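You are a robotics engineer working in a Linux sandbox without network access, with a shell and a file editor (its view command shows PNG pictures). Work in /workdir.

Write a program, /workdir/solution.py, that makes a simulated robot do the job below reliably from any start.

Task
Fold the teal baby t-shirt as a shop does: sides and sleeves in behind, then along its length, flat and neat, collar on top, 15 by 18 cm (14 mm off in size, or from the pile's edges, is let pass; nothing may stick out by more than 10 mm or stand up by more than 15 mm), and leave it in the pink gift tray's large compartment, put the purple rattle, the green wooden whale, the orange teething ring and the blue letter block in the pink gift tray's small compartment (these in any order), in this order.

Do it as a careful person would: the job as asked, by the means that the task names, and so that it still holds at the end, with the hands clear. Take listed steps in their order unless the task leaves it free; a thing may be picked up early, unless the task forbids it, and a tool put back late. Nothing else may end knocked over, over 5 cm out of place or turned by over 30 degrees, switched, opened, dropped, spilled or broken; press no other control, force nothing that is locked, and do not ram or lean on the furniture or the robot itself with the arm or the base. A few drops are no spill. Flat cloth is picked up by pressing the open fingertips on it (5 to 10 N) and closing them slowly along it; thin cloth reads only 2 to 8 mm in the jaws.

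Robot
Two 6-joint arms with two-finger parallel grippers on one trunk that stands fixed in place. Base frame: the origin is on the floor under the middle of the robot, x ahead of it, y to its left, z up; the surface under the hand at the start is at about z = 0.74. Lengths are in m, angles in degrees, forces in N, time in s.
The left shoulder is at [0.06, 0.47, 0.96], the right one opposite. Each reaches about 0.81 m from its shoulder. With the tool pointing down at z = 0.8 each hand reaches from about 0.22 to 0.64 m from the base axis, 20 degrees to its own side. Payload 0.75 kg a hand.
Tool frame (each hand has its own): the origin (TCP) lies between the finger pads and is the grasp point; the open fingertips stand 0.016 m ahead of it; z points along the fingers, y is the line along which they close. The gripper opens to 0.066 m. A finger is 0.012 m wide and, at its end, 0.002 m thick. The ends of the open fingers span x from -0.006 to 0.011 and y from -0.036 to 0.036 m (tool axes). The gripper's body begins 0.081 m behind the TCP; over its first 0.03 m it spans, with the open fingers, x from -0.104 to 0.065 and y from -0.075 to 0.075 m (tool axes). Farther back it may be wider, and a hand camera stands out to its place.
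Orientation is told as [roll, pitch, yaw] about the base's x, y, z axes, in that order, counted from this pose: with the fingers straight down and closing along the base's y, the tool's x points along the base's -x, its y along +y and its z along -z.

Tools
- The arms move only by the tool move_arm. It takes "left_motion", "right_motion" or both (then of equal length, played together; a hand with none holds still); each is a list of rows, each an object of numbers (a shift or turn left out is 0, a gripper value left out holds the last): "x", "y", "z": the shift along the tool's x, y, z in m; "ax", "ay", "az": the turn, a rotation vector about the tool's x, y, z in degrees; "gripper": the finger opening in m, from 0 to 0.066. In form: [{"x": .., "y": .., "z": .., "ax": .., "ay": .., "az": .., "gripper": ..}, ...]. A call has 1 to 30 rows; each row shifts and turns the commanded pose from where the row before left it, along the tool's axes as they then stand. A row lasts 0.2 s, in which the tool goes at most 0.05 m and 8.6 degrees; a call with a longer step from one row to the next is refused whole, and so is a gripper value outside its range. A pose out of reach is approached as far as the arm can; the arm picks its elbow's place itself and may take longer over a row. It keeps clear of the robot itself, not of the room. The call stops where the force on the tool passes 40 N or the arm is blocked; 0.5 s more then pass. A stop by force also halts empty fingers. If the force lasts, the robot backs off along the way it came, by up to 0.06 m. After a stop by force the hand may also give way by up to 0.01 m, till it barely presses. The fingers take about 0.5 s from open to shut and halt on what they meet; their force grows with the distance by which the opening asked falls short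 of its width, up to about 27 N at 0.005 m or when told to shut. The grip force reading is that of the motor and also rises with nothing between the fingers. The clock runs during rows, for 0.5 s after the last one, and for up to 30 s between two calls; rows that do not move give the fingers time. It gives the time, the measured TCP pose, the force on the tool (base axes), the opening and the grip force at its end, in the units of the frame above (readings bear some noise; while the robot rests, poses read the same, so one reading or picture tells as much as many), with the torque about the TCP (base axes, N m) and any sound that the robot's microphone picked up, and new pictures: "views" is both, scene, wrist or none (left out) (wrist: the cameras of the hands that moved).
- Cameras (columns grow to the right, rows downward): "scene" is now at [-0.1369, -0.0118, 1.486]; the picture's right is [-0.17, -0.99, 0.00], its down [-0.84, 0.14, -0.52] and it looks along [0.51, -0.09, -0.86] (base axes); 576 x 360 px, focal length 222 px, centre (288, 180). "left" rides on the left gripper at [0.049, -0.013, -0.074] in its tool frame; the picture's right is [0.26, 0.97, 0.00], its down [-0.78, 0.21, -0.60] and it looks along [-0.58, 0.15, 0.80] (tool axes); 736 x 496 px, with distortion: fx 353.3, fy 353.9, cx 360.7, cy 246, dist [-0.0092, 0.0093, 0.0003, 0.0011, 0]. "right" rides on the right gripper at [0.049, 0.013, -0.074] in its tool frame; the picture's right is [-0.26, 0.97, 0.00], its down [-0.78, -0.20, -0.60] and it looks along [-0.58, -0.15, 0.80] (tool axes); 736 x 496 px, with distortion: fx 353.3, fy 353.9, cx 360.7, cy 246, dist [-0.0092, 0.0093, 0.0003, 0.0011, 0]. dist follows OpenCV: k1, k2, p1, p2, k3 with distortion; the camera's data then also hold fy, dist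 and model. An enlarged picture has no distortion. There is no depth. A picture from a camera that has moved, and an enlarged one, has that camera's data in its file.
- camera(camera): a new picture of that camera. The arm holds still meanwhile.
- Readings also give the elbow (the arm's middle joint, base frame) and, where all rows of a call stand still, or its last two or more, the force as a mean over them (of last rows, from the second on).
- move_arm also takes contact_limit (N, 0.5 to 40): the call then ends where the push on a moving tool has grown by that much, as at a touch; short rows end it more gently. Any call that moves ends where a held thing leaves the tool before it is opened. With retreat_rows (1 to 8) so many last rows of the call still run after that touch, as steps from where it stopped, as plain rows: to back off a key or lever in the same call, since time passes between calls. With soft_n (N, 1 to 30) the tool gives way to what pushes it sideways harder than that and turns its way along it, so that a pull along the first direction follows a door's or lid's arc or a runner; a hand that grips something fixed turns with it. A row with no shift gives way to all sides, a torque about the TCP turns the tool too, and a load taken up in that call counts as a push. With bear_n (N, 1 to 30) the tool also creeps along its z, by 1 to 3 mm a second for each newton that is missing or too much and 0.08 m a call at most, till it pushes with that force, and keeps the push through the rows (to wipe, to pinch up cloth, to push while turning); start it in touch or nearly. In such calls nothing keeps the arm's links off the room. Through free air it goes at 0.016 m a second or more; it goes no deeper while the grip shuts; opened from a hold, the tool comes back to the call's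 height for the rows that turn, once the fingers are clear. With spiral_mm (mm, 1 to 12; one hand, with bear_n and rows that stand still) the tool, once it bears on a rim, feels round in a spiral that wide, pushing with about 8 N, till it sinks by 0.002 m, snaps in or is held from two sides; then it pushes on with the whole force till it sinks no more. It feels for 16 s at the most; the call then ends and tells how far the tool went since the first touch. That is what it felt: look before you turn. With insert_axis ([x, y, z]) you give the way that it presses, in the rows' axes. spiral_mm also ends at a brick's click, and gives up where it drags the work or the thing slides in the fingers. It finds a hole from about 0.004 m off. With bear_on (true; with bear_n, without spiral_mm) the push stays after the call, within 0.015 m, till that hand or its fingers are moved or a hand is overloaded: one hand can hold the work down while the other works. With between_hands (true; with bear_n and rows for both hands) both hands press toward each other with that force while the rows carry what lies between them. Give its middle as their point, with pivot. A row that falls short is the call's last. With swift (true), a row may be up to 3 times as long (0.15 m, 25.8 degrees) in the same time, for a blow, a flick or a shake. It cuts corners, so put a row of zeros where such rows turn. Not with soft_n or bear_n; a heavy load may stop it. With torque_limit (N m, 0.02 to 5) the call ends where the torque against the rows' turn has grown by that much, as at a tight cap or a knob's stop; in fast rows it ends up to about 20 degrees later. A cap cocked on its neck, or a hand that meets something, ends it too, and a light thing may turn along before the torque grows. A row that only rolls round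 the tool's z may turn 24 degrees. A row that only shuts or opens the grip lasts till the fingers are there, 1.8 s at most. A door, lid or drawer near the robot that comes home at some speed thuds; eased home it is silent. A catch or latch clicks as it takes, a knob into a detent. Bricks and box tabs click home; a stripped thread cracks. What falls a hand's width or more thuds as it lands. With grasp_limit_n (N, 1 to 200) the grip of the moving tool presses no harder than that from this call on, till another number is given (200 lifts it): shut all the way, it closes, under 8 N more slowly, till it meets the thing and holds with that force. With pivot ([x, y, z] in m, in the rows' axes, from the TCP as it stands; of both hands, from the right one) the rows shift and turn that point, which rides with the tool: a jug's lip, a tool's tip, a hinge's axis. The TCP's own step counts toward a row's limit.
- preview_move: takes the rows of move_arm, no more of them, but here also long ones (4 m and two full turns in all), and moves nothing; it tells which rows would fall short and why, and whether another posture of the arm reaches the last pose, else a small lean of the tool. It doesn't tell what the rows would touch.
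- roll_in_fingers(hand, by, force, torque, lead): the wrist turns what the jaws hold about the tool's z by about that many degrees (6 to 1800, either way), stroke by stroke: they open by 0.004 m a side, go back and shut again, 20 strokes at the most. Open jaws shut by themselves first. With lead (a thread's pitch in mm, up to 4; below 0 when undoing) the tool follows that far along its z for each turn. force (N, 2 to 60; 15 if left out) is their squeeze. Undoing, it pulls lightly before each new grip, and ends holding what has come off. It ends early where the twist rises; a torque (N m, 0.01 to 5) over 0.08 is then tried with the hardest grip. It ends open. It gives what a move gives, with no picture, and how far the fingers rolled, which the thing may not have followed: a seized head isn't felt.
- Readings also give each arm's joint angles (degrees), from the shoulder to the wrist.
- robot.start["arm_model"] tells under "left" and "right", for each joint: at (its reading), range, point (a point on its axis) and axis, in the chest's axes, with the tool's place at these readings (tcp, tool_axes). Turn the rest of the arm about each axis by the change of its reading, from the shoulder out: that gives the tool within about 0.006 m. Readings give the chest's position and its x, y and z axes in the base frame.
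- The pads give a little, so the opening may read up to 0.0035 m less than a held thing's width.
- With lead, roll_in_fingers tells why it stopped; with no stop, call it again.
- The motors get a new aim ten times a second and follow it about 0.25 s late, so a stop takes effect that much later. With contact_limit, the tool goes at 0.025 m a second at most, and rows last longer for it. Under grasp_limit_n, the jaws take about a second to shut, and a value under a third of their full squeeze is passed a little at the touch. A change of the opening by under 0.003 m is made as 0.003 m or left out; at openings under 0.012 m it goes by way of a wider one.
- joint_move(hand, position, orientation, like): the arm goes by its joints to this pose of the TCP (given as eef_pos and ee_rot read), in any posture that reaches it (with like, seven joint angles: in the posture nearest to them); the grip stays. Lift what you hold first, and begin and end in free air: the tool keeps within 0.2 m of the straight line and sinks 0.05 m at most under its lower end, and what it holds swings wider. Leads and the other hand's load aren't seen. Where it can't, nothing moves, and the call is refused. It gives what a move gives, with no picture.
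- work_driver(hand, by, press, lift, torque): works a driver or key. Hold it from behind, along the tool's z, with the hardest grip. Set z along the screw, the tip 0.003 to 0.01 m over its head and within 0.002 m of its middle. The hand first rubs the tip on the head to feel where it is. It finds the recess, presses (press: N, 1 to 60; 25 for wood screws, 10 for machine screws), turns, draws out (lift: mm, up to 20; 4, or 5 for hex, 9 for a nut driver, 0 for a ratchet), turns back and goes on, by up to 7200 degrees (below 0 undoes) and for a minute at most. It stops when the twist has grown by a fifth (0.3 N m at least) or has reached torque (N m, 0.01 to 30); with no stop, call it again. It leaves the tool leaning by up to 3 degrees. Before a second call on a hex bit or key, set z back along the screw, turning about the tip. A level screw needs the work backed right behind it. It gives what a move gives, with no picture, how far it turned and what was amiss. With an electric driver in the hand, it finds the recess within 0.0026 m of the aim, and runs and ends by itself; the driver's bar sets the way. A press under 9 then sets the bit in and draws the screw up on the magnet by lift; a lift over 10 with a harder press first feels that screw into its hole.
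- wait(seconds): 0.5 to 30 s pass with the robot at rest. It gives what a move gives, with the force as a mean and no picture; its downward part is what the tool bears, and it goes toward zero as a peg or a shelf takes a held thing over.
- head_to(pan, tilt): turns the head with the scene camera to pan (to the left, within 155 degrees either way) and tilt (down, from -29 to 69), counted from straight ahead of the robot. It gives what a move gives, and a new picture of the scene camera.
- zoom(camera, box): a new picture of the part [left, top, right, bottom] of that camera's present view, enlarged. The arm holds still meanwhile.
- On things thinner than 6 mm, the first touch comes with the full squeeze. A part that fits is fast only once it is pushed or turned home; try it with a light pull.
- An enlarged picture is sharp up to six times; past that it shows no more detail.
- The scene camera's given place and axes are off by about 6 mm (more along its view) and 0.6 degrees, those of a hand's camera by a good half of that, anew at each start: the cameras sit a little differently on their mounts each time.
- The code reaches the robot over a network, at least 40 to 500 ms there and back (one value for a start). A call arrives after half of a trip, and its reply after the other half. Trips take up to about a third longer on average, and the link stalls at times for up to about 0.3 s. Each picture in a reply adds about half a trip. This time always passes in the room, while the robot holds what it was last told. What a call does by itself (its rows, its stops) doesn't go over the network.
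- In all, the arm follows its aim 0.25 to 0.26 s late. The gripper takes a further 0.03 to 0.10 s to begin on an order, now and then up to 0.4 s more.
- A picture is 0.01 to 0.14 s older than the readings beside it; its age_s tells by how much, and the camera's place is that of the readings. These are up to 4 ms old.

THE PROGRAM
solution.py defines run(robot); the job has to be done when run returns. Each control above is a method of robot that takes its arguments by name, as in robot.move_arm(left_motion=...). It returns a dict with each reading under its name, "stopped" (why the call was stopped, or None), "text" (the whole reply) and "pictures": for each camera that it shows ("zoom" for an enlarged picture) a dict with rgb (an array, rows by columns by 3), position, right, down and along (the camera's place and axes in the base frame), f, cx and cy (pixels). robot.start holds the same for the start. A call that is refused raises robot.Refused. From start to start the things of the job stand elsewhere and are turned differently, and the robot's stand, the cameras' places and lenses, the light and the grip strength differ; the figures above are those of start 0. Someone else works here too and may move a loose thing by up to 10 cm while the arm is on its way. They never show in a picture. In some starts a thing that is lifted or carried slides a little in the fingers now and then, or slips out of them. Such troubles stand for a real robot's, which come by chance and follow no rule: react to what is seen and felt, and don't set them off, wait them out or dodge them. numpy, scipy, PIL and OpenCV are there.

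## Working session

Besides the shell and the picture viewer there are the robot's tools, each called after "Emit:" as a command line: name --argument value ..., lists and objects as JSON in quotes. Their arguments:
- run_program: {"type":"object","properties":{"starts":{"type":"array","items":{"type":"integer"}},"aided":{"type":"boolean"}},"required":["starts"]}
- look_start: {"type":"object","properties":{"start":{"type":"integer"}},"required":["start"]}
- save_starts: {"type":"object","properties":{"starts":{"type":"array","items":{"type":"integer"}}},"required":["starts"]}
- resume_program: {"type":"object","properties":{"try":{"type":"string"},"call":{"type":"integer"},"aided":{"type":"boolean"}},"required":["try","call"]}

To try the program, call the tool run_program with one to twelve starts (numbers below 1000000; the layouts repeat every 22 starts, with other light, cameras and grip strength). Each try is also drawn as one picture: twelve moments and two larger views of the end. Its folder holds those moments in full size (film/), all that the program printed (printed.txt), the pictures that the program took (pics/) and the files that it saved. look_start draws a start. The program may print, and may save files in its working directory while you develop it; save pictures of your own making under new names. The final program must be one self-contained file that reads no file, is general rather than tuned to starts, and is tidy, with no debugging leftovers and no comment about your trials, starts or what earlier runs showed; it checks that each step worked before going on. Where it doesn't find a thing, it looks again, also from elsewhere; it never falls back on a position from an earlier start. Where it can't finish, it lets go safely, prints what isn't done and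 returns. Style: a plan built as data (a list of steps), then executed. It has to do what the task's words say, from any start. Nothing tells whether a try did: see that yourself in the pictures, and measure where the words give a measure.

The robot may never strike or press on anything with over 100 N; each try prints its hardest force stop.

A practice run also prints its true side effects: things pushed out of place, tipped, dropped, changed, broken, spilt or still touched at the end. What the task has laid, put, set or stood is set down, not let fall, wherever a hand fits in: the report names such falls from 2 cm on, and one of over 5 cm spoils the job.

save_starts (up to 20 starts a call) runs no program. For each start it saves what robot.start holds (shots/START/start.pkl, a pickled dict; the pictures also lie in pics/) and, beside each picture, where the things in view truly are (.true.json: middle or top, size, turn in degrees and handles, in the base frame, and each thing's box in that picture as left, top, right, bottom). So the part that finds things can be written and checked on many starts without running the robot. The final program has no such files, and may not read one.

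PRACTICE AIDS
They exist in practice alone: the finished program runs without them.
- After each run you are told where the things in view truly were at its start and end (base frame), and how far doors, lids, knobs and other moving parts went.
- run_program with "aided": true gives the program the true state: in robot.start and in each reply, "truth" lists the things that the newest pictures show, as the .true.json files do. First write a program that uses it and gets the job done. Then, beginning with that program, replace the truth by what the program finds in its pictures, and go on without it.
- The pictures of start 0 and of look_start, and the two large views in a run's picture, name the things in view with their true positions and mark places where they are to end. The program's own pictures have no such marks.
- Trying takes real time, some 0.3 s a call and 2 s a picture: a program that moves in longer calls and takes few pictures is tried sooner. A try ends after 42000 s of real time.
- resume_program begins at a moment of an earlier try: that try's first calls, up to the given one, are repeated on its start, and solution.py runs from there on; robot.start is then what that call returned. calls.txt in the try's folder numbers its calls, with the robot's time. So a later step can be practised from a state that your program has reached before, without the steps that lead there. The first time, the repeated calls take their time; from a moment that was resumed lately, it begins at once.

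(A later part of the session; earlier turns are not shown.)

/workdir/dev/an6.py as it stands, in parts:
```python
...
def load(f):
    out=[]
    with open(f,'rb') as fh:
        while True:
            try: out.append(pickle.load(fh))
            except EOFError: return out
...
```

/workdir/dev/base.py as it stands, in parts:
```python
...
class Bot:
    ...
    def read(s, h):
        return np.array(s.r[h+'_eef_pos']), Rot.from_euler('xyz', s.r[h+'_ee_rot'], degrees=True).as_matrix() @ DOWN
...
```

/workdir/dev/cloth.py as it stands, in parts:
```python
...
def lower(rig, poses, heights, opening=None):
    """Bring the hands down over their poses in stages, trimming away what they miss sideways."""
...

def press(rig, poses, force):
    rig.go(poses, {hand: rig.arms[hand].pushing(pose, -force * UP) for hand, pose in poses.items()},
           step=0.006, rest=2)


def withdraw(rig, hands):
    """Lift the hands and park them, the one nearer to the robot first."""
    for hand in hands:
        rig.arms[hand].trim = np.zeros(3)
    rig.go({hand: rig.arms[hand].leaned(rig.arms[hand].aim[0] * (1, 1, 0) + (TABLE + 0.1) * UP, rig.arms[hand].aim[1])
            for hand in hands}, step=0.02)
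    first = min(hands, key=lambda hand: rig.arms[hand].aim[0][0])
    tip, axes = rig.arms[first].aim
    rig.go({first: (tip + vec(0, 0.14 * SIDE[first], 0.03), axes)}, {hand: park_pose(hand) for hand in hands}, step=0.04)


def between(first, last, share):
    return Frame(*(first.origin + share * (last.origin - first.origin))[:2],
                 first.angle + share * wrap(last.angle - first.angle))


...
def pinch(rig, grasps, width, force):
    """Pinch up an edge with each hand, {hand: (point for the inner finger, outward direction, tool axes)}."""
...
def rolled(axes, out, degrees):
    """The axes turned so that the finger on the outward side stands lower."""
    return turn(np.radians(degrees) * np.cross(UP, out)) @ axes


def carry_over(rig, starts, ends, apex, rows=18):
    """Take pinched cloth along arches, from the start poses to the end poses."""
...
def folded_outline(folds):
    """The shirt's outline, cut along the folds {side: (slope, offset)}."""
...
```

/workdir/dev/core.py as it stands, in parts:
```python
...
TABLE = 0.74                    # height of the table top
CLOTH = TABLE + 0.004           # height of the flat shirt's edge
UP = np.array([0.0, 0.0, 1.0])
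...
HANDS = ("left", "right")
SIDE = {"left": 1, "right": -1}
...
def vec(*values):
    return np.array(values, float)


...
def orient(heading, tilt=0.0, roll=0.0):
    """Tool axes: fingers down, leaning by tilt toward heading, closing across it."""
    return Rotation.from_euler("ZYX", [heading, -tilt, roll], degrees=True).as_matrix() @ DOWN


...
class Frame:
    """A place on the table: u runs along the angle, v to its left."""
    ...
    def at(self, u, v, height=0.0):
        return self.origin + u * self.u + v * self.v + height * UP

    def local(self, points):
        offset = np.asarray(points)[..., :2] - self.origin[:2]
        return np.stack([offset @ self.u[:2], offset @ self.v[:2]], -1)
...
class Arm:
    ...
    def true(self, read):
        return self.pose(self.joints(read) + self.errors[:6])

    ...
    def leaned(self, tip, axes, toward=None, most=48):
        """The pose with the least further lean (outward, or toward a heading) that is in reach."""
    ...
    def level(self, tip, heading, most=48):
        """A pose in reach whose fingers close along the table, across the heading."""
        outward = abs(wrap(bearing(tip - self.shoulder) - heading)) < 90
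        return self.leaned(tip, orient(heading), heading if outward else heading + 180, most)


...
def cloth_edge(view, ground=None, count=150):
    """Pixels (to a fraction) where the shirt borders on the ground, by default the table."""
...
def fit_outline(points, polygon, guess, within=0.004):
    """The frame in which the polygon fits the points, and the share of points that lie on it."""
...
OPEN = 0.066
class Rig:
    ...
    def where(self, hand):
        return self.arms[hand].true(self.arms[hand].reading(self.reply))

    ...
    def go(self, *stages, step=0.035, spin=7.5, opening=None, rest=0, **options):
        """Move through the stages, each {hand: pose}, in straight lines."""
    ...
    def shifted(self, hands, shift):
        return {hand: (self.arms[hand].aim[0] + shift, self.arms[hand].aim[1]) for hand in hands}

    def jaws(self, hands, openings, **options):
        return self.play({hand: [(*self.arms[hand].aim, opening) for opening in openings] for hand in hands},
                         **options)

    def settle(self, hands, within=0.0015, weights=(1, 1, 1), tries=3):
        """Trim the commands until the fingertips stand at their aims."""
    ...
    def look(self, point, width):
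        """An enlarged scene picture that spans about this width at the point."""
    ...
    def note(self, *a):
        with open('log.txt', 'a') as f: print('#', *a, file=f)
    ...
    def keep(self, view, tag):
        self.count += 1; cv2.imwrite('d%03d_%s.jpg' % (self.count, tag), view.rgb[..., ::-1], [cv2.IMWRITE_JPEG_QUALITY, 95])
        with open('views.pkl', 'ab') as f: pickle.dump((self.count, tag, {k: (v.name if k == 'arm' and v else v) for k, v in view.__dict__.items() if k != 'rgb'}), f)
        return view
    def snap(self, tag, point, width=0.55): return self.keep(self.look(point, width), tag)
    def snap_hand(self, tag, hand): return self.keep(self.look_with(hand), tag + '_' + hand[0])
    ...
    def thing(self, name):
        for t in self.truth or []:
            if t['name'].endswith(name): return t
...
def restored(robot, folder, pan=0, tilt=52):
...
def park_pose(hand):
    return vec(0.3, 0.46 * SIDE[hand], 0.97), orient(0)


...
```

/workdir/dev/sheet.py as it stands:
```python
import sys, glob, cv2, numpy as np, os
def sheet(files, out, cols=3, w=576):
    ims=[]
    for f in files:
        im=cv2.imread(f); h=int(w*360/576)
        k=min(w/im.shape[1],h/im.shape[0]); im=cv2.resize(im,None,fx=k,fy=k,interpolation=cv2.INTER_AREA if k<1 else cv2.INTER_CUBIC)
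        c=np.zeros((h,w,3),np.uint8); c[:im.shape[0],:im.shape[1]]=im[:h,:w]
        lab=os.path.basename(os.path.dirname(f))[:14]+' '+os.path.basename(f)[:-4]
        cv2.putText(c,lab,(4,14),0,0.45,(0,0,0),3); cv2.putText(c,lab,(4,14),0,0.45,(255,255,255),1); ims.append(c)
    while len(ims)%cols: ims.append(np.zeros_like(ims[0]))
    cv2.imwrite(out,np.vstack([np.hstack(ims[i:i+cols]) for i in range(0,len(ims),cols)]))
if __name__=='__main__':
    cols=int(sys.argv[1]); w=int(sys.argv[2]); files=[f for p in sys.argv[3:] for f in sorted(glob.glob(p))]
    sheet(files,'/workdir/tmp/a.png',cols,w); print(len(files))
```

View /workdir/tmp/a.png

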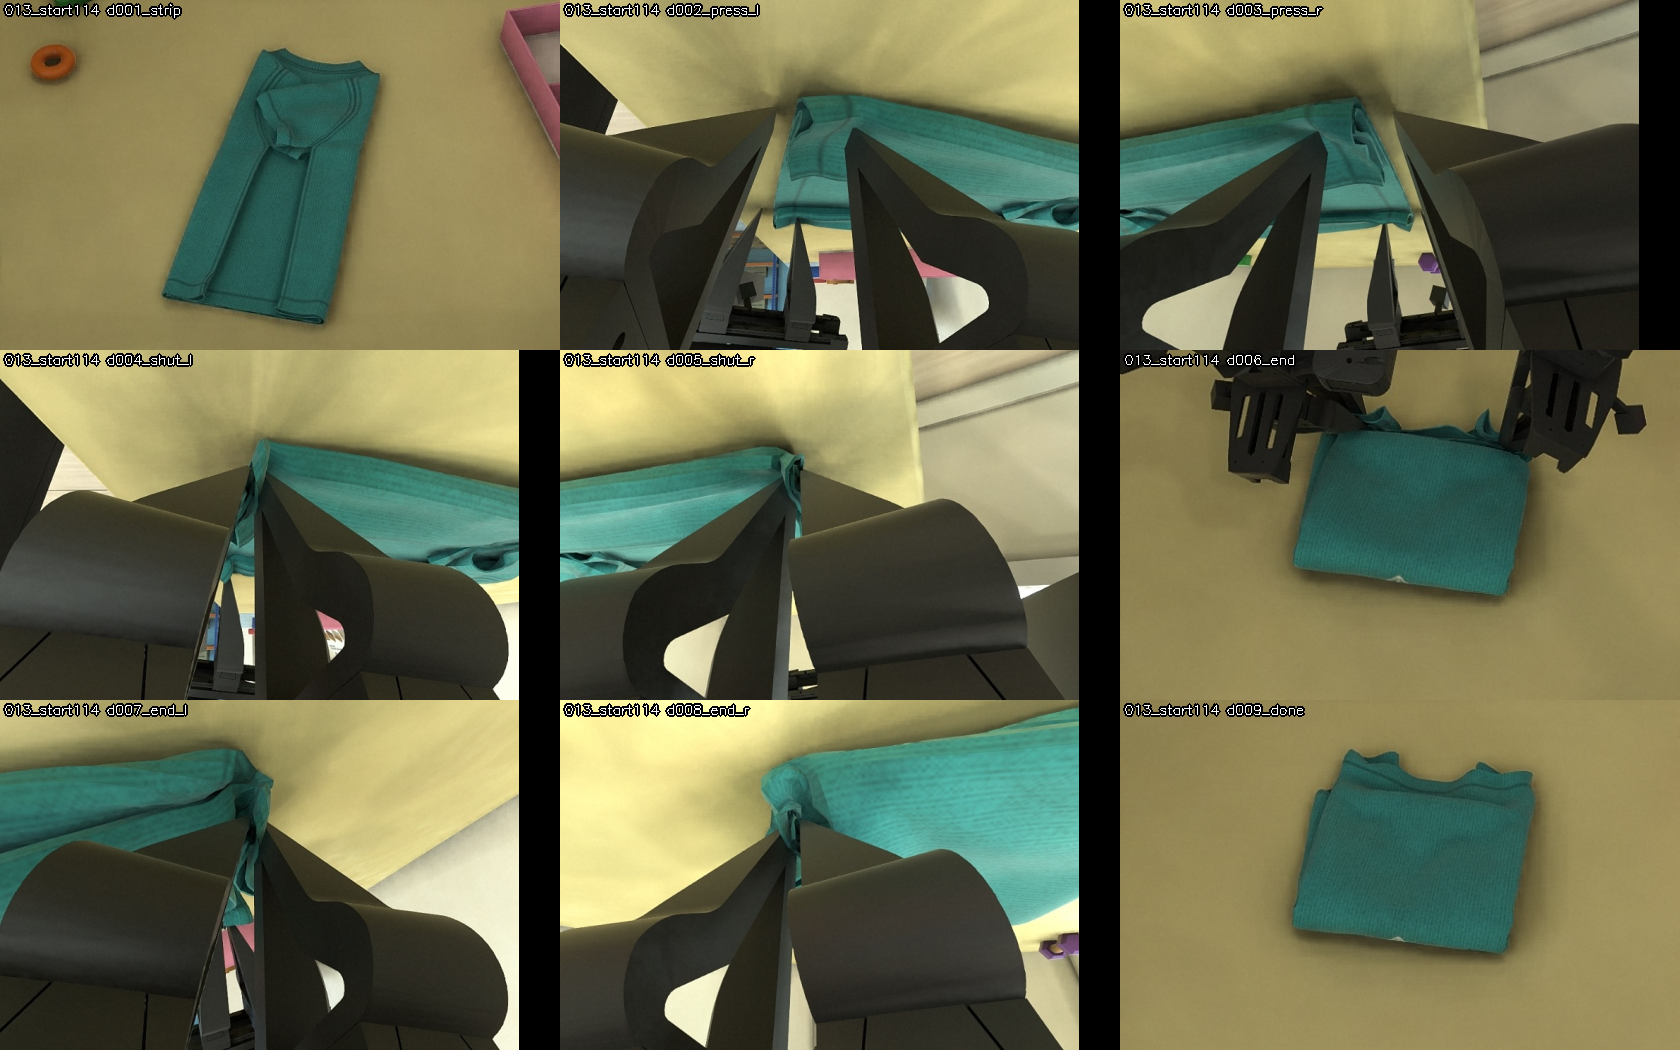

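View /workdir/runs/013_start114/film.png

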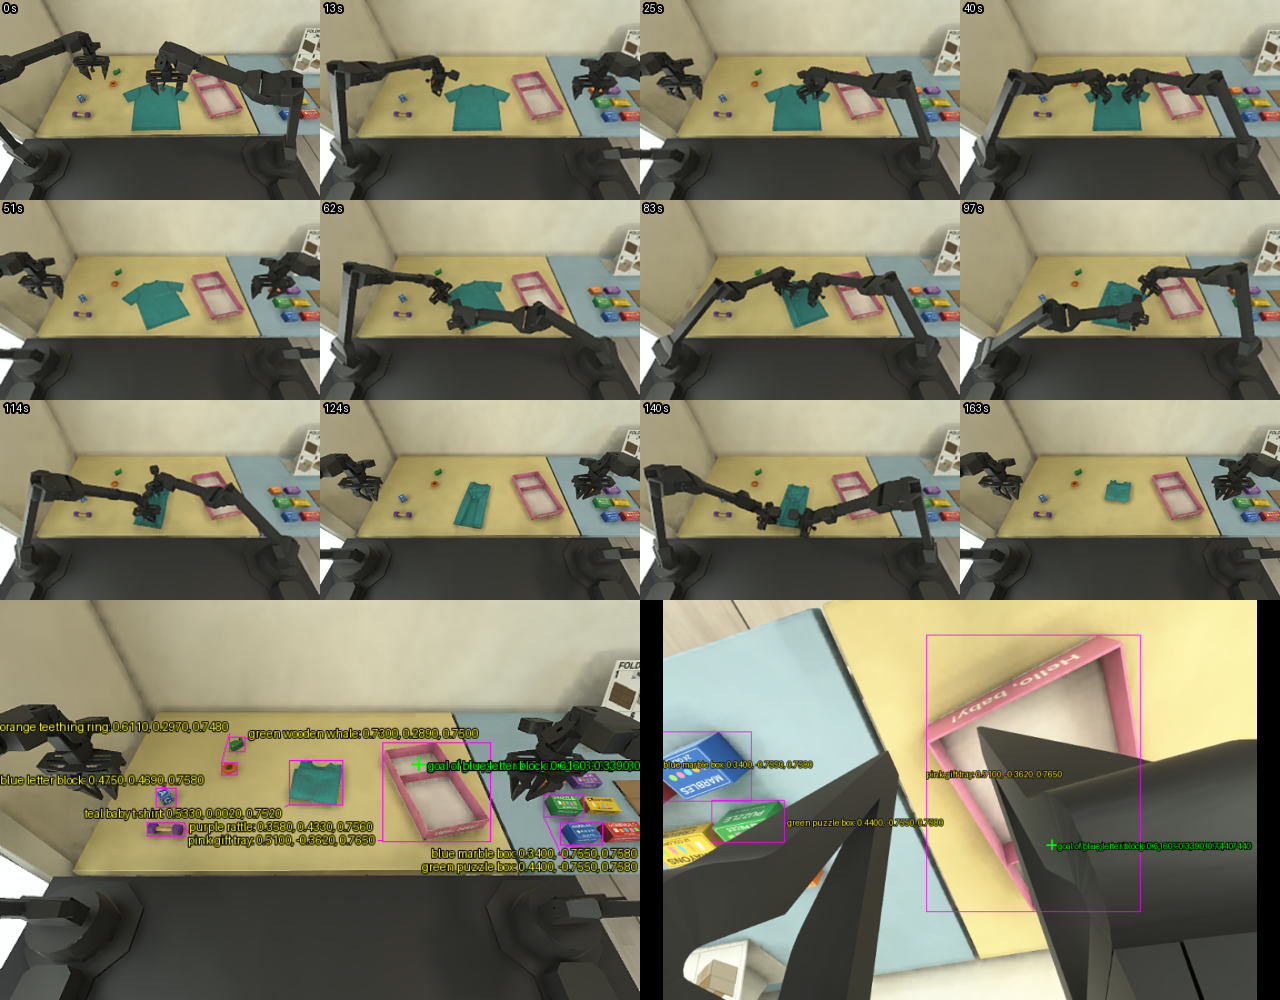

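```bash
cd /workdir && ls runs/013_start114/film; python3 -c "
import cv2
a=cv2.imread('runs/013_start114/d009_done.jpg'); print(a.shape)"; nproc; free -g; cat shots/4/pics/000_scene.true.json | python3 -c "
import json,sys
d=json.load(sys.stdin)
for t in (d if isinstance(d,list) else d['things']): print(t)"
```

```text
00_0s.png
01_13s.png
02_25s.png
03_40s.png
04_51s.png
05_62s.png
06_83s.png
07_97s.png
08_114s.png
09_124s.png
10_140s.png
11_163s.png
(360, 576, 3)
2
               total        used        free      shared  buff/cache   available
Mem:               3           0           3           0           0           3
Swap:              0           0           0
{'name': "pink gift tray's large compartment", 'top': [0.454, -0.375, 0.744], 'size': [0.184, 0.214], 'yaw': -77.0}
{'name': 'teal baby t-shirt', 'centre': [0.443, 0.006, 0.742], 'corners': [[0.261, -0.13, 0.742], [0.531, -0.203, 0.743], [0.529, 0.216, 0.743], [0.26, 0.14, 0.744]], 'top_z': 0.749, 'own_corners': [[0.261, -0.13, 0.742], [0.26, 0.14, 0.744], [0.529, 0.216, 0.743], [0.531, -0.203, 0.743]], 'lies_open': 1.0, 'neck': [0.603, 0.007, 0.742], 'box': [251, 141, 352, 215]}
{'name': 'purple rattle', 'centre': [0.358, 0.433, 0.756], 'size': [0.096, 0.036, 0.031], 'yaw': 87.0, 'tilt': 0, 'foot_top_z': [0.74, 0.771], 'box': [176, 176, 203, 187]}
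{'name': "pink gift tray's small compartment", 'top': [0.616, -0.338, 0.744], 'size': [0.184, 0.114], 'yaw': -77.0}
{'name': 'green wooden whale', 'centre': [0.73, 0.289, 0.75], 'size': [0.063, 0.02, 0.032], 'yaw': 135.0, 'tilt': 90, 'foot_top_z': [0.74, 0.76]}
{'name': 'orange teething ring', 'centre': [0.611, 0.297, 0.748], 'size': [0.052, 0.049, 0.016], 'yaw': -146.0, 'tilt': 0, 'foot_top_z': [0.74, 0.756], 'box': [232, 134, 243, 143]}
{'name': 'blue letter block', 'centre': [0.475, 0.469, 0.758], 'size': [0.036, 0.036, 0.036], 'yaw': -139.0, 'tilt': 0, 'foot_top_z': [0.74, 0.776], 'box': [183, 150, 197, 164]}
```

```bash
cd /workdir && python3 - <<'E'
import re
s=open('dev/cloth.py').read()
old=s[s.index('def press('):s.index('def withdraw(')]
new='''def press(rig, poses, force):
    """Press the fingertips down: lightly first, then in full from the height at which they have come to rest."""
    def pushing(push):
        return {hand: rig.arms[hand].pushing(pose, -push * UP) for hand, pose in poses.items()}
    rig.go(poses, pushing(min(force, 3)), step=0.006, rest=1)
    poses = {hand: (tip + UP * np.clip(rig.where(hand)[0][2] - tip[2] - 0.001, -0.003, 0.006), axes)
             for hand, (tip, axes) in poses.items()}
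    rig.go(pushing(force), step=0.006, rest=1)


'''
s=s.replace(old,new)
open('dev/cloth.py','w').write(s)
E
cat > dev/e10.py <<'E'

def find_strip(rig, guess, folds, beyond=-1, tag='strip'):
    view = rig.keep(rig.look(guess.at(0.17, 0), 0.6), tag)
    points = view.points(cloth_edge(view, count=400), CLOTH)
    shirt, share = fit_outline(points[guess.local(points)[:, 0] > beyond], folded_outline(folds), guess, 0.006)
    rig.note(tag, shirt, share)
    return shirt

def fold_length(rig, shirt, folds, P):
    a = shirt.angle; grasps = {}
    sides = {h: SIDE[h] * (np.polyval(folds[SIDE[h]], 0.01) - P['inset']) for h in HANDS}
    shift = (np.polyval(folds[1] - folds[-1], 0.33) - np.polyval(folds[1] - folds[-1], 0.01)) / 2
    for h in HANDS:
        axes = orient(a - SIDE[h] * 90, P['tilt'])
        grasps[h] = shirt.at(P['depth'], sides[h], 0.005), -shirt.u, rolled(axes, -shirt.u, P['roll'])
    pinch(rig, grasps, P['depth'] + P['gap'], P['press'])
    for h in HANDS: rig.arms[h].trim = np.zeros(3)
    lifted = {h: (shirt.at(0.025, sides[h], 0.04), grasps[h][2]) for h in HANDS}
    rig.go(lifted, step=0.012)
    shirt = find_strip(rig, shirt, folds, 0.12, 'lifted')
    ends = {h: rig.arms[h].leaned(shirt.at(P['end'], sides[h] + shift, 0.024), orient(shirt.angle - SIDE[h] * 90, P['tilt']), a) for h in HANDS}
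    rig.note('tilts', [rig.lean(e[1]) for e in ends.values()])
    carry_over(rig, lifted, ends, P['apex'], 22)
    rig.settle(HANDS, 0.003, (1, 1, 0), 1)
    rig.jaws(grasps, [0.014, 0.03, 0.03])
    rig.go({h: rig.arms[h].leaned(rig.arms[h].aim[0] + vec(0, 0.015 * SIDE[h], 0.07), rig.arms[h].aim[1]) for h in HANDS}, step=0.02)
    for h in HANDS: rig.arms[h].trim = np.zeros(3)
    rig.go({h: park_pose(h) for h in HANDS}, step=0.04)
    return shirt

def find_pack(rig, guess, ground=None, floor=TABLE, tag='pack'):
    """guess: origin in the middle of the near edge."""
    view = rig.keep(rig.look(guess.at(0.09, 0), 0.4), tag)
    points = view.points(cloth_edge(view, ground and ground(view), count=400), floor + 0.008)
    u, v = guess.local(points).T
    near = (abs(v) < 0.055) & (u < 0.06)
    slope, offset = np.polyfit(v[near], u[near], 1)
    lines = [np.polyfit(u[k], v[k], 1) for s in (1, -1) for k in [(s * v > 0.04) & (u > offset + 0.02) & (u < offset + 0.13)]]
    middle = np.mean(lines, 0)
    pack = Frame(*guess.at(offset, np.polyval(middle, offset))[:2], guess.angle + np.degrees(middle[0]))
    u, v = pack.local(points).T
    rig.note(tag, pack, 'end skew %.1f' % np.degrees(slope + middle[0]), 'len', np.round([u.min(), u.max()], 3), 'wid', np.round([v.min(), v.max()], 3), rig.thing('shirt'))
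    return pack

def lay_in(rig, pack, tray, P):
    h = 'right'; arm = rig.arms[h]
    point = pack.at(P['depth'], 0, 0.007)
    axes = rolled(orient(pack.angle + 90), -pack.u, P['roll'])
    axes = arm.leaned(point - 0.02 * pack.u + 0.01 * UP, axes, pack.angle + 90)[1]
    lean = np.degrees(np.arcsin(axes[:, 2] @ pack.v))
    rig.note('lean', lean)
    pinch(rig, {h: (point, -pack.u, axes)}, P['depth'] + P['gap'], P['press'])
    arm.trim = np.zeros(3)
    hang = P['hang']
    def arc(k):
        return np.sin(k * np.pi / 2) ** (2 / P['p']), np.cos(k * np.pi / 2) ** (2 / P['p'])
    up = orient(pack.angle + 90, lean)
    rig.go(*[{h: arm.leaned(pack.at(0.02 + 0.3 * hang * (1 - arc(k)[0]), 0, 0.012 + (hang + 0.03) * arc(k)[1]), up)} for k in (0.8, 0.6, 0.4, 0.2, 0)], step=0.015)
    rig.snap('hang', rig.where(h)[0] - 0.07 * UP, 0.45); rig.snap_hand('hang', h)
    axes = orient(tray.angle + 90, lean)
    end = 0.107 - 0.017 - P['depth']
    tail = end - hang
    high = hang + 0.085
    rig.go({h: arm.leaned(pack.at(0.02, -0.06, high), up)}, {h: (tray.at(tail + 0.01, 0, high), axes)}, step=0.02, spin=4)
    rig.snap('over', rig.where(h)[0] - 0.07 * UP, 0.45)
    rig.go({h: (tray.at(tail, 0, hang + 0.025), axes)}, step=0.012)
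    rig.settle([h], 0.003, (1, 1, 1), 1)
    rig.snap('low', rig.where(h)[0] - 0.07 * UP, 0.45)
    rig.go(*[{h: (tray.at(tail + hang * arc(k)[0], 0, 0.016 + (hang - 0.012) * arc(k)[1]), axes)} for k in np.linspace(0.1, 1, 10)], step=0.012)
    rig.settle([h], 0.003, (1, 1, 0), 1)
    rig.snap('laid', tray.at(0, 0), 0.4); rig.snap_hand('laid', h)
    rig.jaws([h], [0.016, 0.03, 0.04, 0.04])
    rig.snap_hand('open', h)
    rig.go(rig.shifted([h], 0.004 * tray.u + 0.03 * UP), rig.shifted([h], 0.004 * tray.u + 0.09 * UP), step=0.012)
    rig.go({h: arm.leaned(tray.at(0.1, 0.0, 0.16), orient(tray.angle))}, step=0.03); rig.snap_hand('done', h)
    rig.go({h: park_pose(h)}, step=0.04)
    rig.snap('done', tray.at(0, 0), 0.35); rig.note(rig.thing('shirt'))

def true_tray(rig):
    rig.look(vec(0.5, -0.35, 0.74), 0.6)
    t = rig.thing('large compartment')
    return Frame(*t['top'][:2], t['yaw'] + 90)

def run(robot):
    rig = restored(robot, '012_start114')
    folds = {1: np.polyfit([0.03, 0.24], [0.084, 0.0749], 1), -1: np.polyfit([0.03, 0.24], [0.0812, 0.0809], 1)}
    shirt = find_strip(rig, Frame(0.2811, 0.0599, -11.5), folds)
    P = dict(depth=0.022, gap=0.007, press=8, roll=8, tilt=28, inset=0.024, end=0.322, apex=0.55)
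    shirt = fold_length(rig, shirt, folds, P)
    pack = find_pack(rig, Frame(*shirt.at(0.175, 0)[:2], shirt.angle))
    lay_in(rig, pack, true_tray(rig), dict(depth=0.032, gap=0.01, roll=9, press=8, hang=0.15, p=1.55))
E
cat dev/core.py dev/cloth.py dev/e10.py > solution.py && python3 -c "import ast;ast.parse(open('solution.py').read())"
```

```text
(no output)
```

Emit:
resume_program --try "012_start114" --call 81 --aided true

```text
start 114: the program ran to its end; ended at 199 s after 48 calls; force stops 0; side effects: none; picture: runs/014_start114/film.png
truly, at the start (base frame, m): pink gift tray's large compartment top [0.453, -0.375, 0.744], turned -77.0 degrees; teal baby t-shirt middle [0.443, 0.006, 0.742], its own corners (two of the hem, then the upper outer ends) [[0.261, -0.13, 0.742], [0.26, 0.139, 0.744], [0.529, 0.215, 0.743], [0.531, -0.203, 0.743]], the middle of its top edge [0.603, 0.007, 0.742], 100% lying open; purple rattle middle [0.358, 0.433, 0.756], turned 87.0 degrees; pink gift tray's small compartment top [0.616, -0.339, 0.744], turned -77.0 degrees; green wooden whale middle [0.73, 0.289, 0.75], turned 135.0 degrees; orange teething ring middle [0.611, 0.297, 0.748], turned -146.0 degrees; blue letter block middle [0.475, 0.469, 0.758], turned -139.0 degrees
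truly, at the end (base frame, m): teal baby t-shirt middle [0.474, -0.372, 0.761], its own corners (two of the hem, then the upper outer ends) [[0.408, -0.441, 0.75], [0.395, -0.326, 0.754], [0.477, -0.418, 0.761], [0.461, -0.322, 0.756]], the middle of its top edge [0.385, -0.388, 0.746], 25% lying open; purple rattle middle [0.358, 0.433, 0.756], turned 87.0 degrees; pink gift tray's small compartment top [0.616, -0.339, 0.744], turned -77.0 degrees; green wooden whale middle [0.73, 0.289, 0.75], turned 135.0 degrees; orange teething ring middle [0.611, 0.297, 0.748], turned -146.0 degrees; blue letter block middle [0.475, 0.469, 0.758], turned -139.0 degrees; pink gift tray middle [0.51, -0.362, 0.765], turned -77.0 degrees; blue marble box middle [0.34, -0.755, 0.758], turned -85.0 degrees; green puzzle box middle [0.44, -0.755, 0.758], turned -93.0 degrees
```

```bash
cd /workdir && cut -c1-330 runs/014_start114/log.txt && python3 dev/sheet.py 4 440 'runs/014_start114/d00[6-9]*.jpg' 'runs/014_start114/d01*.jpg'
```

```text
# strip Frame(0.2807, 0.0574, -11.5) 0.9528662420382166
lower     w3 t128.5 | l [301 119 782] e[1 3 1] r[0 0 0] F[-3  4  4] o29.3 g0 | r [277   1 786] e[0 1 5] r[0 0 0] F[-1 -3  3] o29.3 g0 
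lower     w4 t129.5 | l [300 117 765] e[0 1 0] r[0 0 0] F[-3  4  4] o29.3 g0 | r [278   2 772] e[2 3 7] r[0 0 0] F[1 2 4] o29.3 g0 
lower     w7 t130.4 | l [300 114 755] e[ 0 -1  1] r[0 0 0] F[-4  4  4] o29.3 g0 | r [277   1 760] e[1 1 6] r[0 0 0] F[0 0 4] o29.3 g0 
press     w16 t132.0 | l [301 114 748] e[ 2 -4  6] r[-1  0  0] F[-5  7 12] o29.5 g1 | r [276   0 748] e[1 4 8] r[ 1 -1  0] F[1 3 6] o29.0 g0 
press     w23 t133.2 | l [301 114 748] e[ 5 -8  9] r[-1 -1  1] F[-5  5 17] o29.4 g1 | r [276   0 748] e[ 4 11 14] r[ 3 -1  0] F[3 9 6] o28.9 g0 
pinch     w45 t136.2 | l [301 112 748] e[ 4 -9  9] r[-1 -1  0] F[-4  5 15] o3.2 g31 | r [276  -4 748] e[ 4  7 14] r[ 2 -1  0] F[1 3 8] o3.2 g33 
fold_leng w58 t137.9 | l [313 116 771] e[-5  4 -9] r[1 1 0] F[-1 -2 -6] o3.2 g30 | r [289  -8 770] e[ -5  -4 -10] r[-1  1  0] F[ 0  1 -4] o3.1 g33 
# lifted Frame(0.2589, 0.0595, -11.0) 1.0
# tilts [32, 28]
carry_ove w65 t139.1 | l [314 114 789] e[ -4   3 -10] r[1 0 0] F[ 0 -3 -5] o3.2 g30 | r [291  -7 788] e[ -4  -3 -11] r[-1  0  0] F[ 0  0 -6] o3.1 g33 
carry_ove w96 t143.8 | l [583  49 764] e[-3 -2  0] r[0 0 0] F[-12   8   4] o3.2 g31 | r [558 -63 766] e[-5  2  2] r[0 0 0] F[-11  -7   4] o3.2 g33 
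settle    w102 t144.6 | l [586  51 765] e[1 0 1] r[0 0 0] F[-16   9   4] o3.2 g30 | r [563 -63 766] e[0 2 2] r[0 0 0] F[-13  -7   3] o3.2 g33 
fold_leng w143 t150.8 | l [589  52 765] e[3 1 1] r[0 0 0] F[-12   7   3] o30.2 g0 | r [565 -65 764] e[2 0 0] r[0 0 0] F[-6 -3  2] o30.2 g0 
fold_leng w152 t152.1 | l [585  69 815] e[  0   3 -19] r[1 1 0] F[11 -6 -6] o30.2 g0 | r [564 -81 819] e[  1  -1 -15] r[0 1 0] F[16  8 -4] o30.2 g0 
fold_leng w154 t155.7 | l [302 457 968] e[ 2 -3 -2] r[-1  0  0] F[7 0 1] o30.2 g0 | r [ 298 -460  968] e[-2  0 -2] r[1 0 0] F[6 0 1] o30.2 g0 
# pack Frame(0.4473, 0.0186, -7.8) end skew 3.7 len [-0.003  0.179] wid [-0.078  0.079] {'name': 'teal baby t-shirt', 'centre': [0.518, 0.009, 0.752], 'corners': [[0.603, -0.075, 0.758], [0.616, 0.071, 0.76], [0.459, 0.088, 0.765], [0.441, -0.054, 0.744]], 'top_z': 0.778, 'own_corners': [[0.612, -0.044, 0.745], [0.619, 0.038, 0.
# lean 9.875641567255041
lower     w156 t159.9 | r [457  16 783] e[-1 -1  0] r[0 0 0] F[-7 -8  2] o42.3 g0 
lower     w157 t160.8 | r [459  19 771] e[1 2 4] r[0 0 0] F[0 1 3] o42.3 g0 
lower     w159 t161.8 | r [458  19 761] e[0 2 5] r[0 0 0] F[0 1 3] o42.3 g0 
press     w170 t163.4 | r [457  17 748] e[1 3 7] r[1 0 0] F[-1 -2  3] o42.3 g0 
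press     w182 t164.8 | r [456  16 745] e[ 5  6 15] r[ 1 -1  0] F[-6 -8  9] o42.3 g0 
pinch     w264 t171.8 | r [461  13 747] e[10  4 17] r[ 2 -1  0] F[ 3  2 10] o7.2 g16 
lay_in    w306 t176.1 | r [509   8 910] e[ -3  -2 -22] r[-1  2  0] F[ 9  8 -2] o6.8 g14 
lay_in    w348 t181.6 | r [ 375 -393  971] e[ 2  0 -4] r[1 1 0] F[ 7  0 -1] o6.6 g14 
lay_in    w359 t183.5 | r [ 361 -395  917] e[-2  0  2] r[1 0 0] F[1 0 3] o6.6 g13 
settle    w365 t184.2 | r [ 362 -395  914] e[-1  1 -1] r[1 0 0] F[-1  0  3] o6.6 g14 
lay_in    w406 t189.9 | r [ 508 -361  755] e[-1  1 -1] r[1 0 0] F[-7 -2  4] o6.8 g14 
lay_in    w420 t191.5 | r [ 508 -359  754] e[-1  3 -2] r[1 1 0] F[-7 -1  3] o39.6 g0 
lay_in    w432 t193.7 | r [ 508 -359  830] e[ -5   2 -16] r[1 2 0] F[ 1  1 -6] o39.6 g0 
lay_in    w433 t196.9 | r [ 548 -354  895] e[-2 -1 -5] r[1 1 0] F[-10  -3  -2] o39.6 g0 
lay_in    w435 t199.2 | r [ 303 -458  964] e[ 3  2 -6] r[1 0 0] F[6 0 1] o39.6 g0 
# {'name': 'teal baby t-shirt', 'centre': [0.474, -0.372, 0.761], 'corners': [[0.404, -0.453, 0.754], [0.534, -0.429, 0.768], [0.513, -0.291, 0.782], [0.368, -0.339, 0.761]], 'top_z': 0.801, 'own_corners': [[0.408, -0.441, 0.75], [0.395, -0.326, 0.754], [0.477, -0.418, 0.761], [0.461, -0.322, 0.756]], 'lies_open': 0.25, 'neck': 
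13
```

View /workdir/tmp/a.png

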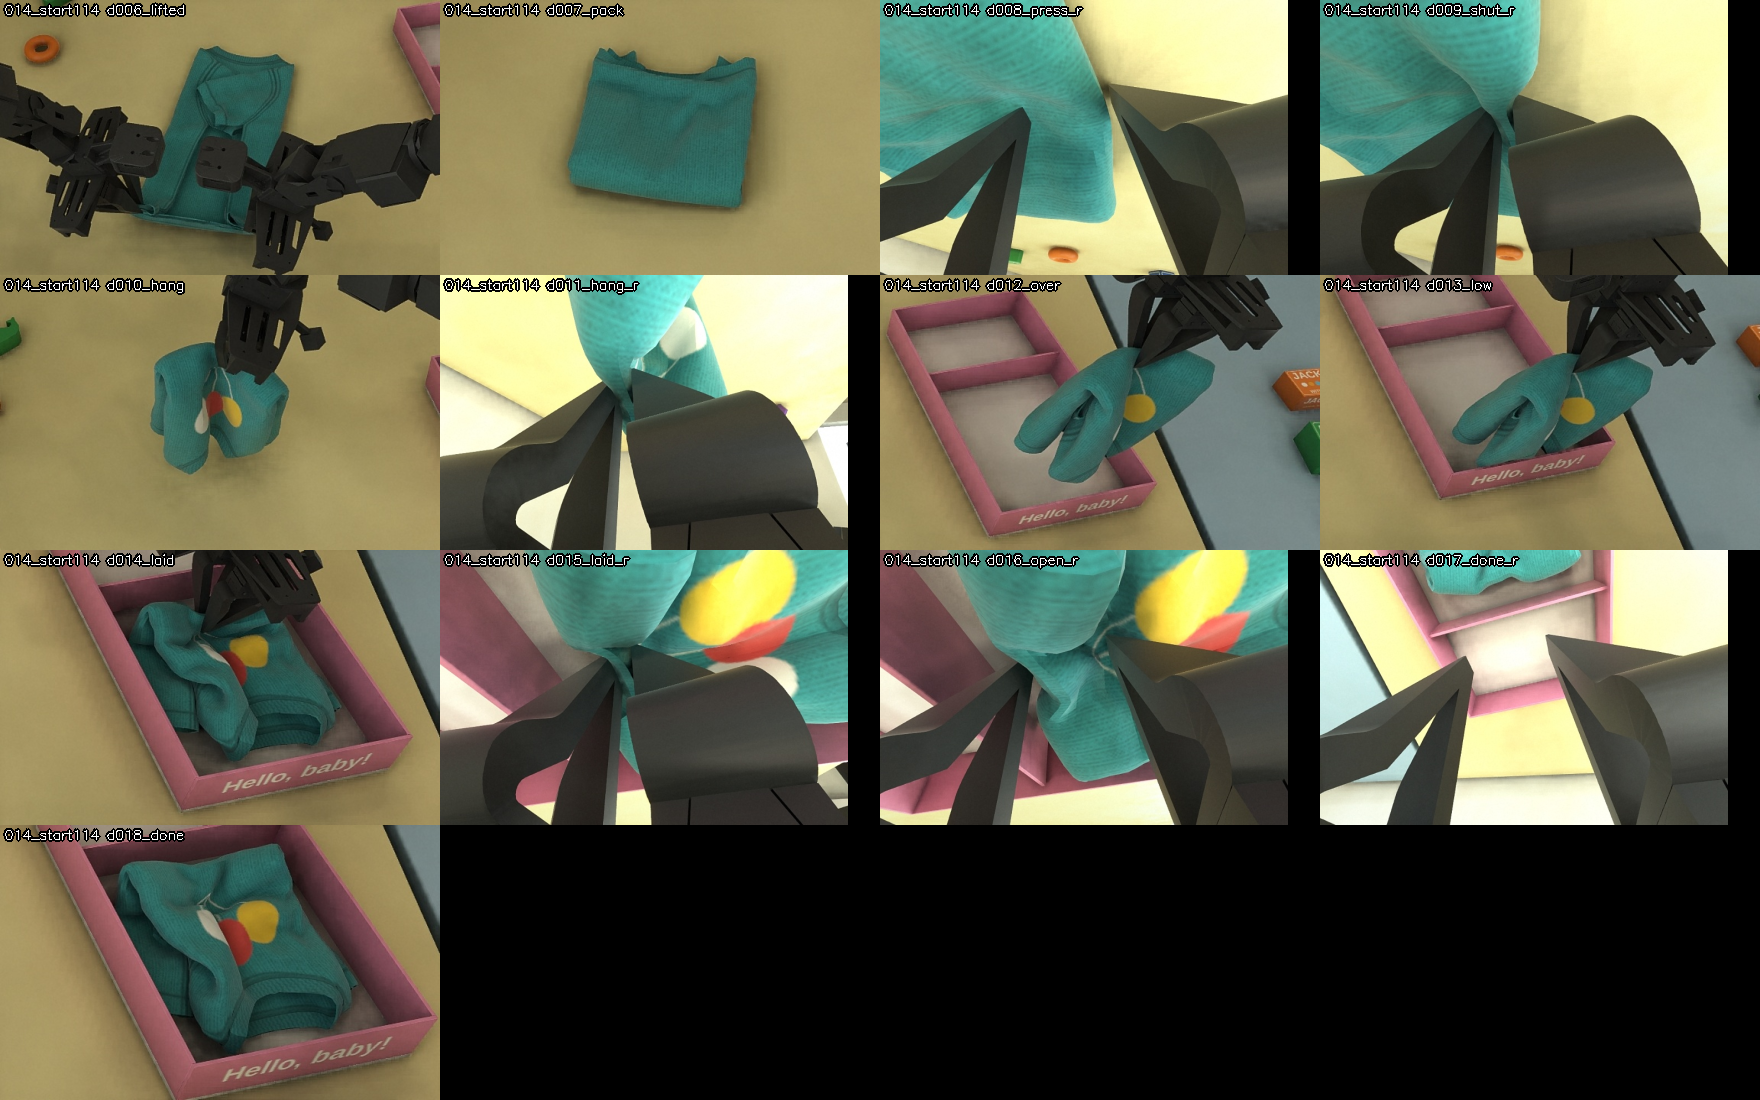

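```bash
cd /workdir && grep -n "" runs/014_start114/calls.txt | sed -n '80,106p' | cut -c1-110; python3 - <<'E'
import json,glob,numpy as np
for k in range(22):
    T={}
    for f in glob.glob(f'shots/{k}/pics/*.true.json'):
        d=json.load(open(f))
        for t in (d if isinstance(d,list) else d['things']): T[t['name']]=t
    o='%2d'%k
    L=[t for n,t in T.items() if 'large' in n]
    if L: o+=' tray %.2f %.2f %4.0f %s |'%(*L[0]['top'][:2],(L[0]['yaw']+90+90)%180-90, L[0]['size'] if L[0]['size']!=[0.184,0.214] else '')
    for n in('rattle','whale','ring','letter block'):
        t=[t for m,t in T.items() if m.endswith(n)]
        if t:
            c=t[0]['centre']; o+=' %s %.2f %.2f d%.2f'%(n[:2],c[0],c[1],np.hypot(c[0]-.06,c[1]-.47))
    print(o)
E
```

```text
80:80 123.1 s move_arm
81:81 123.2 s zoom
82:82 124.3 s head_to
83:83 124.4 s zoom
84:84 128.5 s move_arm
85:85 129.5 s move_arm
86:86 130.4 s move_arm
87:87 132.0 s move_arm
88:88 133.2 s move_arm
89:89 133.2 s camera
90:90 133.3 s camera
91:91 136.2 s move_arm
92:92 136.2 s camera
93:93 136.3 s camera
94:94 137.9 s move_arm
95:95 138.0 s zoom
96:96 139.1 s move_arm
97:97 143.8 s move_arm
98:98 144.6 s move_arm
99:99 150.8 s move_arm
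100:100 152.1 s move_arm
101:101 155.7 s move_arm
102:102 155.8 s zoom
103:103 155.9 s zoom
104:104 159.9 s move_arm
105:105 160.8 s move_arm
106:106 161.8 s move_arm
 0 tray 0.47 -0.37   10  | ra 0.34 0.40 d0.29 wh 0.65 0.30 d0.61 ri 0.41 0.23 d0.43 le 0.43 0.34 d0.40
 1 tray 0.42 -0.34   -7  | ra 0.27 0.33 d0.25 wh 0.51 0.34 d0.46 ri 0.35 0.27 d0.35 le 0.48 0.50 d0.42
 2 tray 0.52 -0.38   20  | ra 0.41 0.29 d0.39 wh 0.65 0.41 d0.59 ri 0.63 0.25 d0.61 le 0.38 0.47 d0.32
 3 tray 0.45 -0.35  -11  | ra 0.38 0.47 d0.32 wh 0.54 0.30 d0.51 ri 0.39 0.29 d0.37 le 0.55 0.41 d0.49
 4 tray 0.45 -0.38   13  | ra 0.36 0.43 d0.30 wh 0.73 0.29 d0.69 ri 0.61 0.30 d0.58 le 0.47 0.47 d0.42
 5 tray 0.44 -0.31    4  | ra 0.30 0.30 d0.30 wh 0.45 0.38 d0.40 ri 0.36 0.40 d0.31 le 0.32 0.46 d0.26
 6 tray 0.41 -0.38    7  | ra 0.36 0.30 d0.34 wh 0.71 0.23 d0.70 ri 0.63 0.30 d0.60 le 0.49 0.28 d0.47
 7 tray 0.43 -0.32  -10  | ra 0.32 0.30 d0.31 wh 0.49 0.39 d0.43 ri 0.41 0.26 d0.41 le 0.40 0.46 d0.34
 8 tray 0.50 -0.33   -9  | ra 0.35 0.39 d0.30 wh 0.69 0.24 d0.67 ri 0.57 0.35 d0.52 le 0.32 0.51 d0.27
 9 tray 0.40 -0.33    7  | ra 0.34 0.42 d0.29 wh 0.60 0.32 d0.56 ri 0.29 0.30 d0.28 le 0.44 0.53 d0.39
10 tray 0.45 -0.33  -12  | ra 0.29 0.34 d0.26 wh 0.46 0.32 d0.43 ri 0.36 0.30 d0.35 le 0.37 0.46 d0.31
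11 tray 0.38 -0.33  -16  | ra 0.36 0.38 d0.31 wh 0.49 0.43 d0.43 ri 0.43 0.32 d0.40 le 0.35 0.48 d0.30
12 tray 0.31 -0.32    2  | ra 0.21 0.32 d0.21 wh 0.55 0.35 d0.51 ri 0.37 0.27 d0.37 le 0.39 0.43 d0.33
13 tray 0.38 -0.30   -5  | ra 0.33 0.38 d0.28 wh 0.69 0.22 d0.67 ri 0.61 0.33 d0.57 le 0.46 0.50 d0.40
14 tray 0.42 -0.37   16  | ra 0.33 0.29 d0.33 wh 0.69 0.40 d0.63 ri 0.45 0.35 d0.41 le 0.42 0.47 d0.36
15 tray 0.52 -0.33  -25  | ra 0.37 0.28 d0.36 wh 0.69 0.28 d0.66 ri 0.54 0.32 d0.51 le 0.39 0.45 d0.33
16 tray 0.46 -0.31    7  | ra 0.29 0.33 d0.27 wh 0.58 0.29 d0.55 ri 0.41 0.32 d0.38 le 0.25 0.44 d0.20
17 tray 0.41 -0.29    2  | ra 0.33 0.33 d0.31 wh 0.61 0.35 d0.57 ri 0.55 0.23 d0.54 le 0.48 0.44 d0.42
18 tray 0.35 -0.32    0  | ra 0.27 0.36 d0.23 wh 0.53 0.34 d0.49 ri 0.44 0.33 d0.40 le 0.36 0.50 d0.31
19 tray 0.45 -0.34   -2  | ra 0.43 0.38 d0.38 wh 0.60 0.30 d0.56 ri 0.46 0.30 d0.43 le 0.41 0.46 d0.35
20 tray 0.46 -0.36   10  | ra 0.35 0.34 d0.32 wh 0.69 0.34 d0.64 ri 0.57 0.30 d0.53 le 0.45 0.43 d0.39
21 tray 0.35 -0.30  -10  | ra 0.26 0.41 d0.21 wh 0.69 0.28 d0.66 ri 0.39 0.29 d0.38 le 0.49 0.40 d0.44
```

```bash
cd /workdir && python3 - <<'E'
s=open('dev/e10.py').read()
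keep=s[:s.index('def lay_in')]
tt=s[s.index('def true_tray'):s.index('def run(')]
new='''
def slide_pack(rig, pack, goal):
    h = 'left'; arm = rig.arms[h]
    def pose(at): return arm.level(at.at(0.08, 0.012, 0.012), at.angle - 45)
    lower(rig, {h: pose(pack)}, [0.04, 0.02], OPEN)
    press(rig, {h: pose(pack)}, 5)
    offset = rig.where(h)[0] - pose(pack)[0]
    rig.go(*[{h: arm.pushing((tip + offset * UP, axes), -5 * UP)} for k in (1 / 3, 2 / 3, 1) for tip, axes in [pose(between(pack, goal, k))]], step=0.012, spin=3)
    miss = (pose(goal)[0] + offset - rig.where(h)[0]) * (1, 1, 0)
    rig.go(rig.shifted([h], miss), step=0.012)
    arm.trim = np.zeros(3)
    rig.go({h: arm.leaned(pose(goal)[0] + 0.08 * UP, pose(goal)[1])}, step=0.02)
    rig.go({h: park_pose(h)}, step=0.04)

def drag_tray(rig, tray, goal):
    h = 'right'; arm = rig.arms[h]
    def pose(at): return at.at(0.02, -0.0935, 0.03), orient(at.angle)
    lower(rig, {h: pose(tray)}, [0.05, 0.03, 0.0], 0.03)
    rig.jaws([h], [0.015, 0.0, 0.0], grasp_limit_n=15)
    rig.snap_hand('wall', h)
    rig.go(*[{h: pose(between(tray, goal, k))} for k in (1 / 3, 2 / 3, 1)], step=0.016, spin=3)
    rig.settle([h], 0.003, (1, 1, 0), 1)
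    rig.jaws([h], [0.024, 0.024], grasp_limit_n=200)
    rig.go(rig.shifted([h], 0.09 * UP), step=0.02); arm.trim = np.zeros(3)
    rig.go({h: park_pose(h)}, step=0.04)

def lay_in(rig, pack, tray, P):
    def poses(at, u, height, roll=0):
        return {h: rig.arms[h].leaned(at.at(u, SIDE[h] * P['v'], height), rolled(orient(at.angle - 90 * SIDE[h], P['tilt']), -at.u, roll), at.angle - 90 * SIDE[h]) for h in HANDS}
    grasps = {h: (tip, -pack.u, axes) for h, (tip, axes) in poses(pack, P['depth'], 0.008, P['roll']).items()}
    rig.note('tilts', [rig.lean(g[2]) for g in grasps.values()])
    pinch(rig, grasps, P['depth'] + P['gap'], P['press'])
    for h in HANDS: rig.arms[h].trim = np.zeros(3)
    rig.go(poses(pack, 0.015, 0.04), poses(pack, 0.02, 0.12), poses(pack, 0.02, 0.19), step=0.015)
    rig.snap('hang', pack.at(0.02, 0, 0.12), 0.45); rig.snap_hand('hang', 'right')
    rig.go(poses(tray, -0.135, 0.22), step=0.02, spin=4)
    rig.go(poses(tray, -0.135, 0.17), step=0.015)
    rig.snap('low', tray.at(-0.1, 0, 0.08), 0.45)
    rig.go(*[poses(tray, u, z) for u, z in ((-0.107, 0.155), (-0.05, 0.11), (-0.01, 0.07))], step=0.012)
    rig.snap('half', tray.at(-0.05, 0, 0.03), 0.4); rig.snap_hand('half', 'right')
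    rig.go(*[poses(tray, u, z) for u, z in ((0.025, 0.035), (0.058, 0.017))], step=0.01)
    rig.settle(HANDS, 0.003, (1, 1, 0), 1)
    rig.snap('laid', tray.at(0, 0), 0.4); rig.snap_hand('laid', 'right')
    rig.jaws(HANDS, [0.016, 0.03, 0.04, 0.04])
    rig.go(poses(tray, 0.06, 0.05), poses(tray, 0.06, 0.12), step=0.012)
    for h in HANDS: rig.arms[h].trim = np.zeros(3)
    rig.go({h: park_pose(h) for h in HANDS}, step=0.04)
    rig.snap('done', tray.at(0, 0), 0.35); rig.note(rig.thing('shirt'), rig.thing('large compartment'))

def run(robot):
    rig = restored(robot, '014_start114')
    pack = find_pack(rig, Frame(0.4473, 0.0186, -7.8))
    goal = Frame(0.37, 0.12, 0)
    slide_pack(rig, pack, goal)
    pack = find_pack(rig, goal)
    home = true_tray(rig)
    drag_tray(rig, home, Frame(0.41, -0.085, 0))
    tray = true_tray(rig); rig.note(home, tray); rig.snap('tray', vec(0.45, 0, 0.74), 0.7)
    lay_in(rig, pack, tray, dict(depth=0.03, gap=0.01, roll=9, press=8, v=0.05, tilt=30))
    drag_tray(rig, true_tray(rig), home)
    rig.note(true_tray(rig)); rig.snap('home', home.at(0, 0), 0.35); rig.note(rig.thing('shirt'))
'''
open('dev/e11.py','w').write(keep+tt.replace('vec(0.5, -0.35, 0.74), 0.6','vec(0.5, -0.2, 0.74), 0.9')+new)
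E
cat dev/core.py dev/cloth.py dev/e11.py > solution.py && python3 -c "import ast;ast.parse(open('solution.py').read())"
```

```text
(no output)
```

Emit:
resume_program --try "014_start114" --call 101 --aided true

```text
start 114: the program ran to its end; ended at 245 s after 64 calls; force stops 0; side effects: none; picture: runs/015_start114/film.png
truly, at the start (base frame, m): pink gift tray's large compartment top [0.453, -0.375, 0.744], turned -77.0 degrees; teal baby t-shirt middle [0.443, 0.006, 0.742], its own corners (two of the hem, then the upper outer ends) [[0.261, -0.13, 0.742], [0.26, 0.139, 0.744], [0.529, 0.215, 0.743], [0.531, -0.203, 0.743]], the middle of its top edge [0.603, 0.007, 0.742], 100% lying open; purple rattle middle [0.358, 0.433, 0.756], turned 87.0 degrees; pink gift tray's small compartment top [0.616, -0.339, 0.744], turned -77.0 degrees; green wooden whale middle [0.73, 0.289, 0.75], turned 135.0 degrees; orange teething ring middle [0.611, 0.297, 0.748], turned -146.0 degrees; blue letter block middle [0.475, 0.469, 0.758], turned -139.0 degrees
truly, at the end (base frame, m): pink gift tray's large compartment top [0.449, -0.37, 0.744], turned -76.0 degrees; teal baby t-shirt middle [0.462, -0.372, 0.756], its own corners (two of the hem, then the upper outer ends) [[0.409, -0.461, 0.759], [0.37, -0.341, 0.752], [0.462, -0.426, 0.758], [0.428, -0.335, 0.753]], the middle of its top edge [0.372, -0.39, 0.746], 28% lying open; purple rattle middle [0.358, 0.433, 0.756], turned 87.0 degrees; pink gift tray's small compartment top [0.611, -0.33, 0.744], turned -76.0 degrees; green wooden whale middle [0.73, 0.289, 0.75], turned 135.0 degrees; orange teething ring middle [0.611, 0.297, 0.748], turned -146.0 degrees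; blue letter block middle [0.475, 0.469, 0.758], turned -139.0 degrees; pink gift tray middle [0.505, -0.356, 0.765], turned -76.0 degrees; blue marble box middle [0.34, -0.755, 0.758], turned -85.0 degrees; green puzzle box middle [0.44, -0.755, 0.758], turned -93.0 degrees
```

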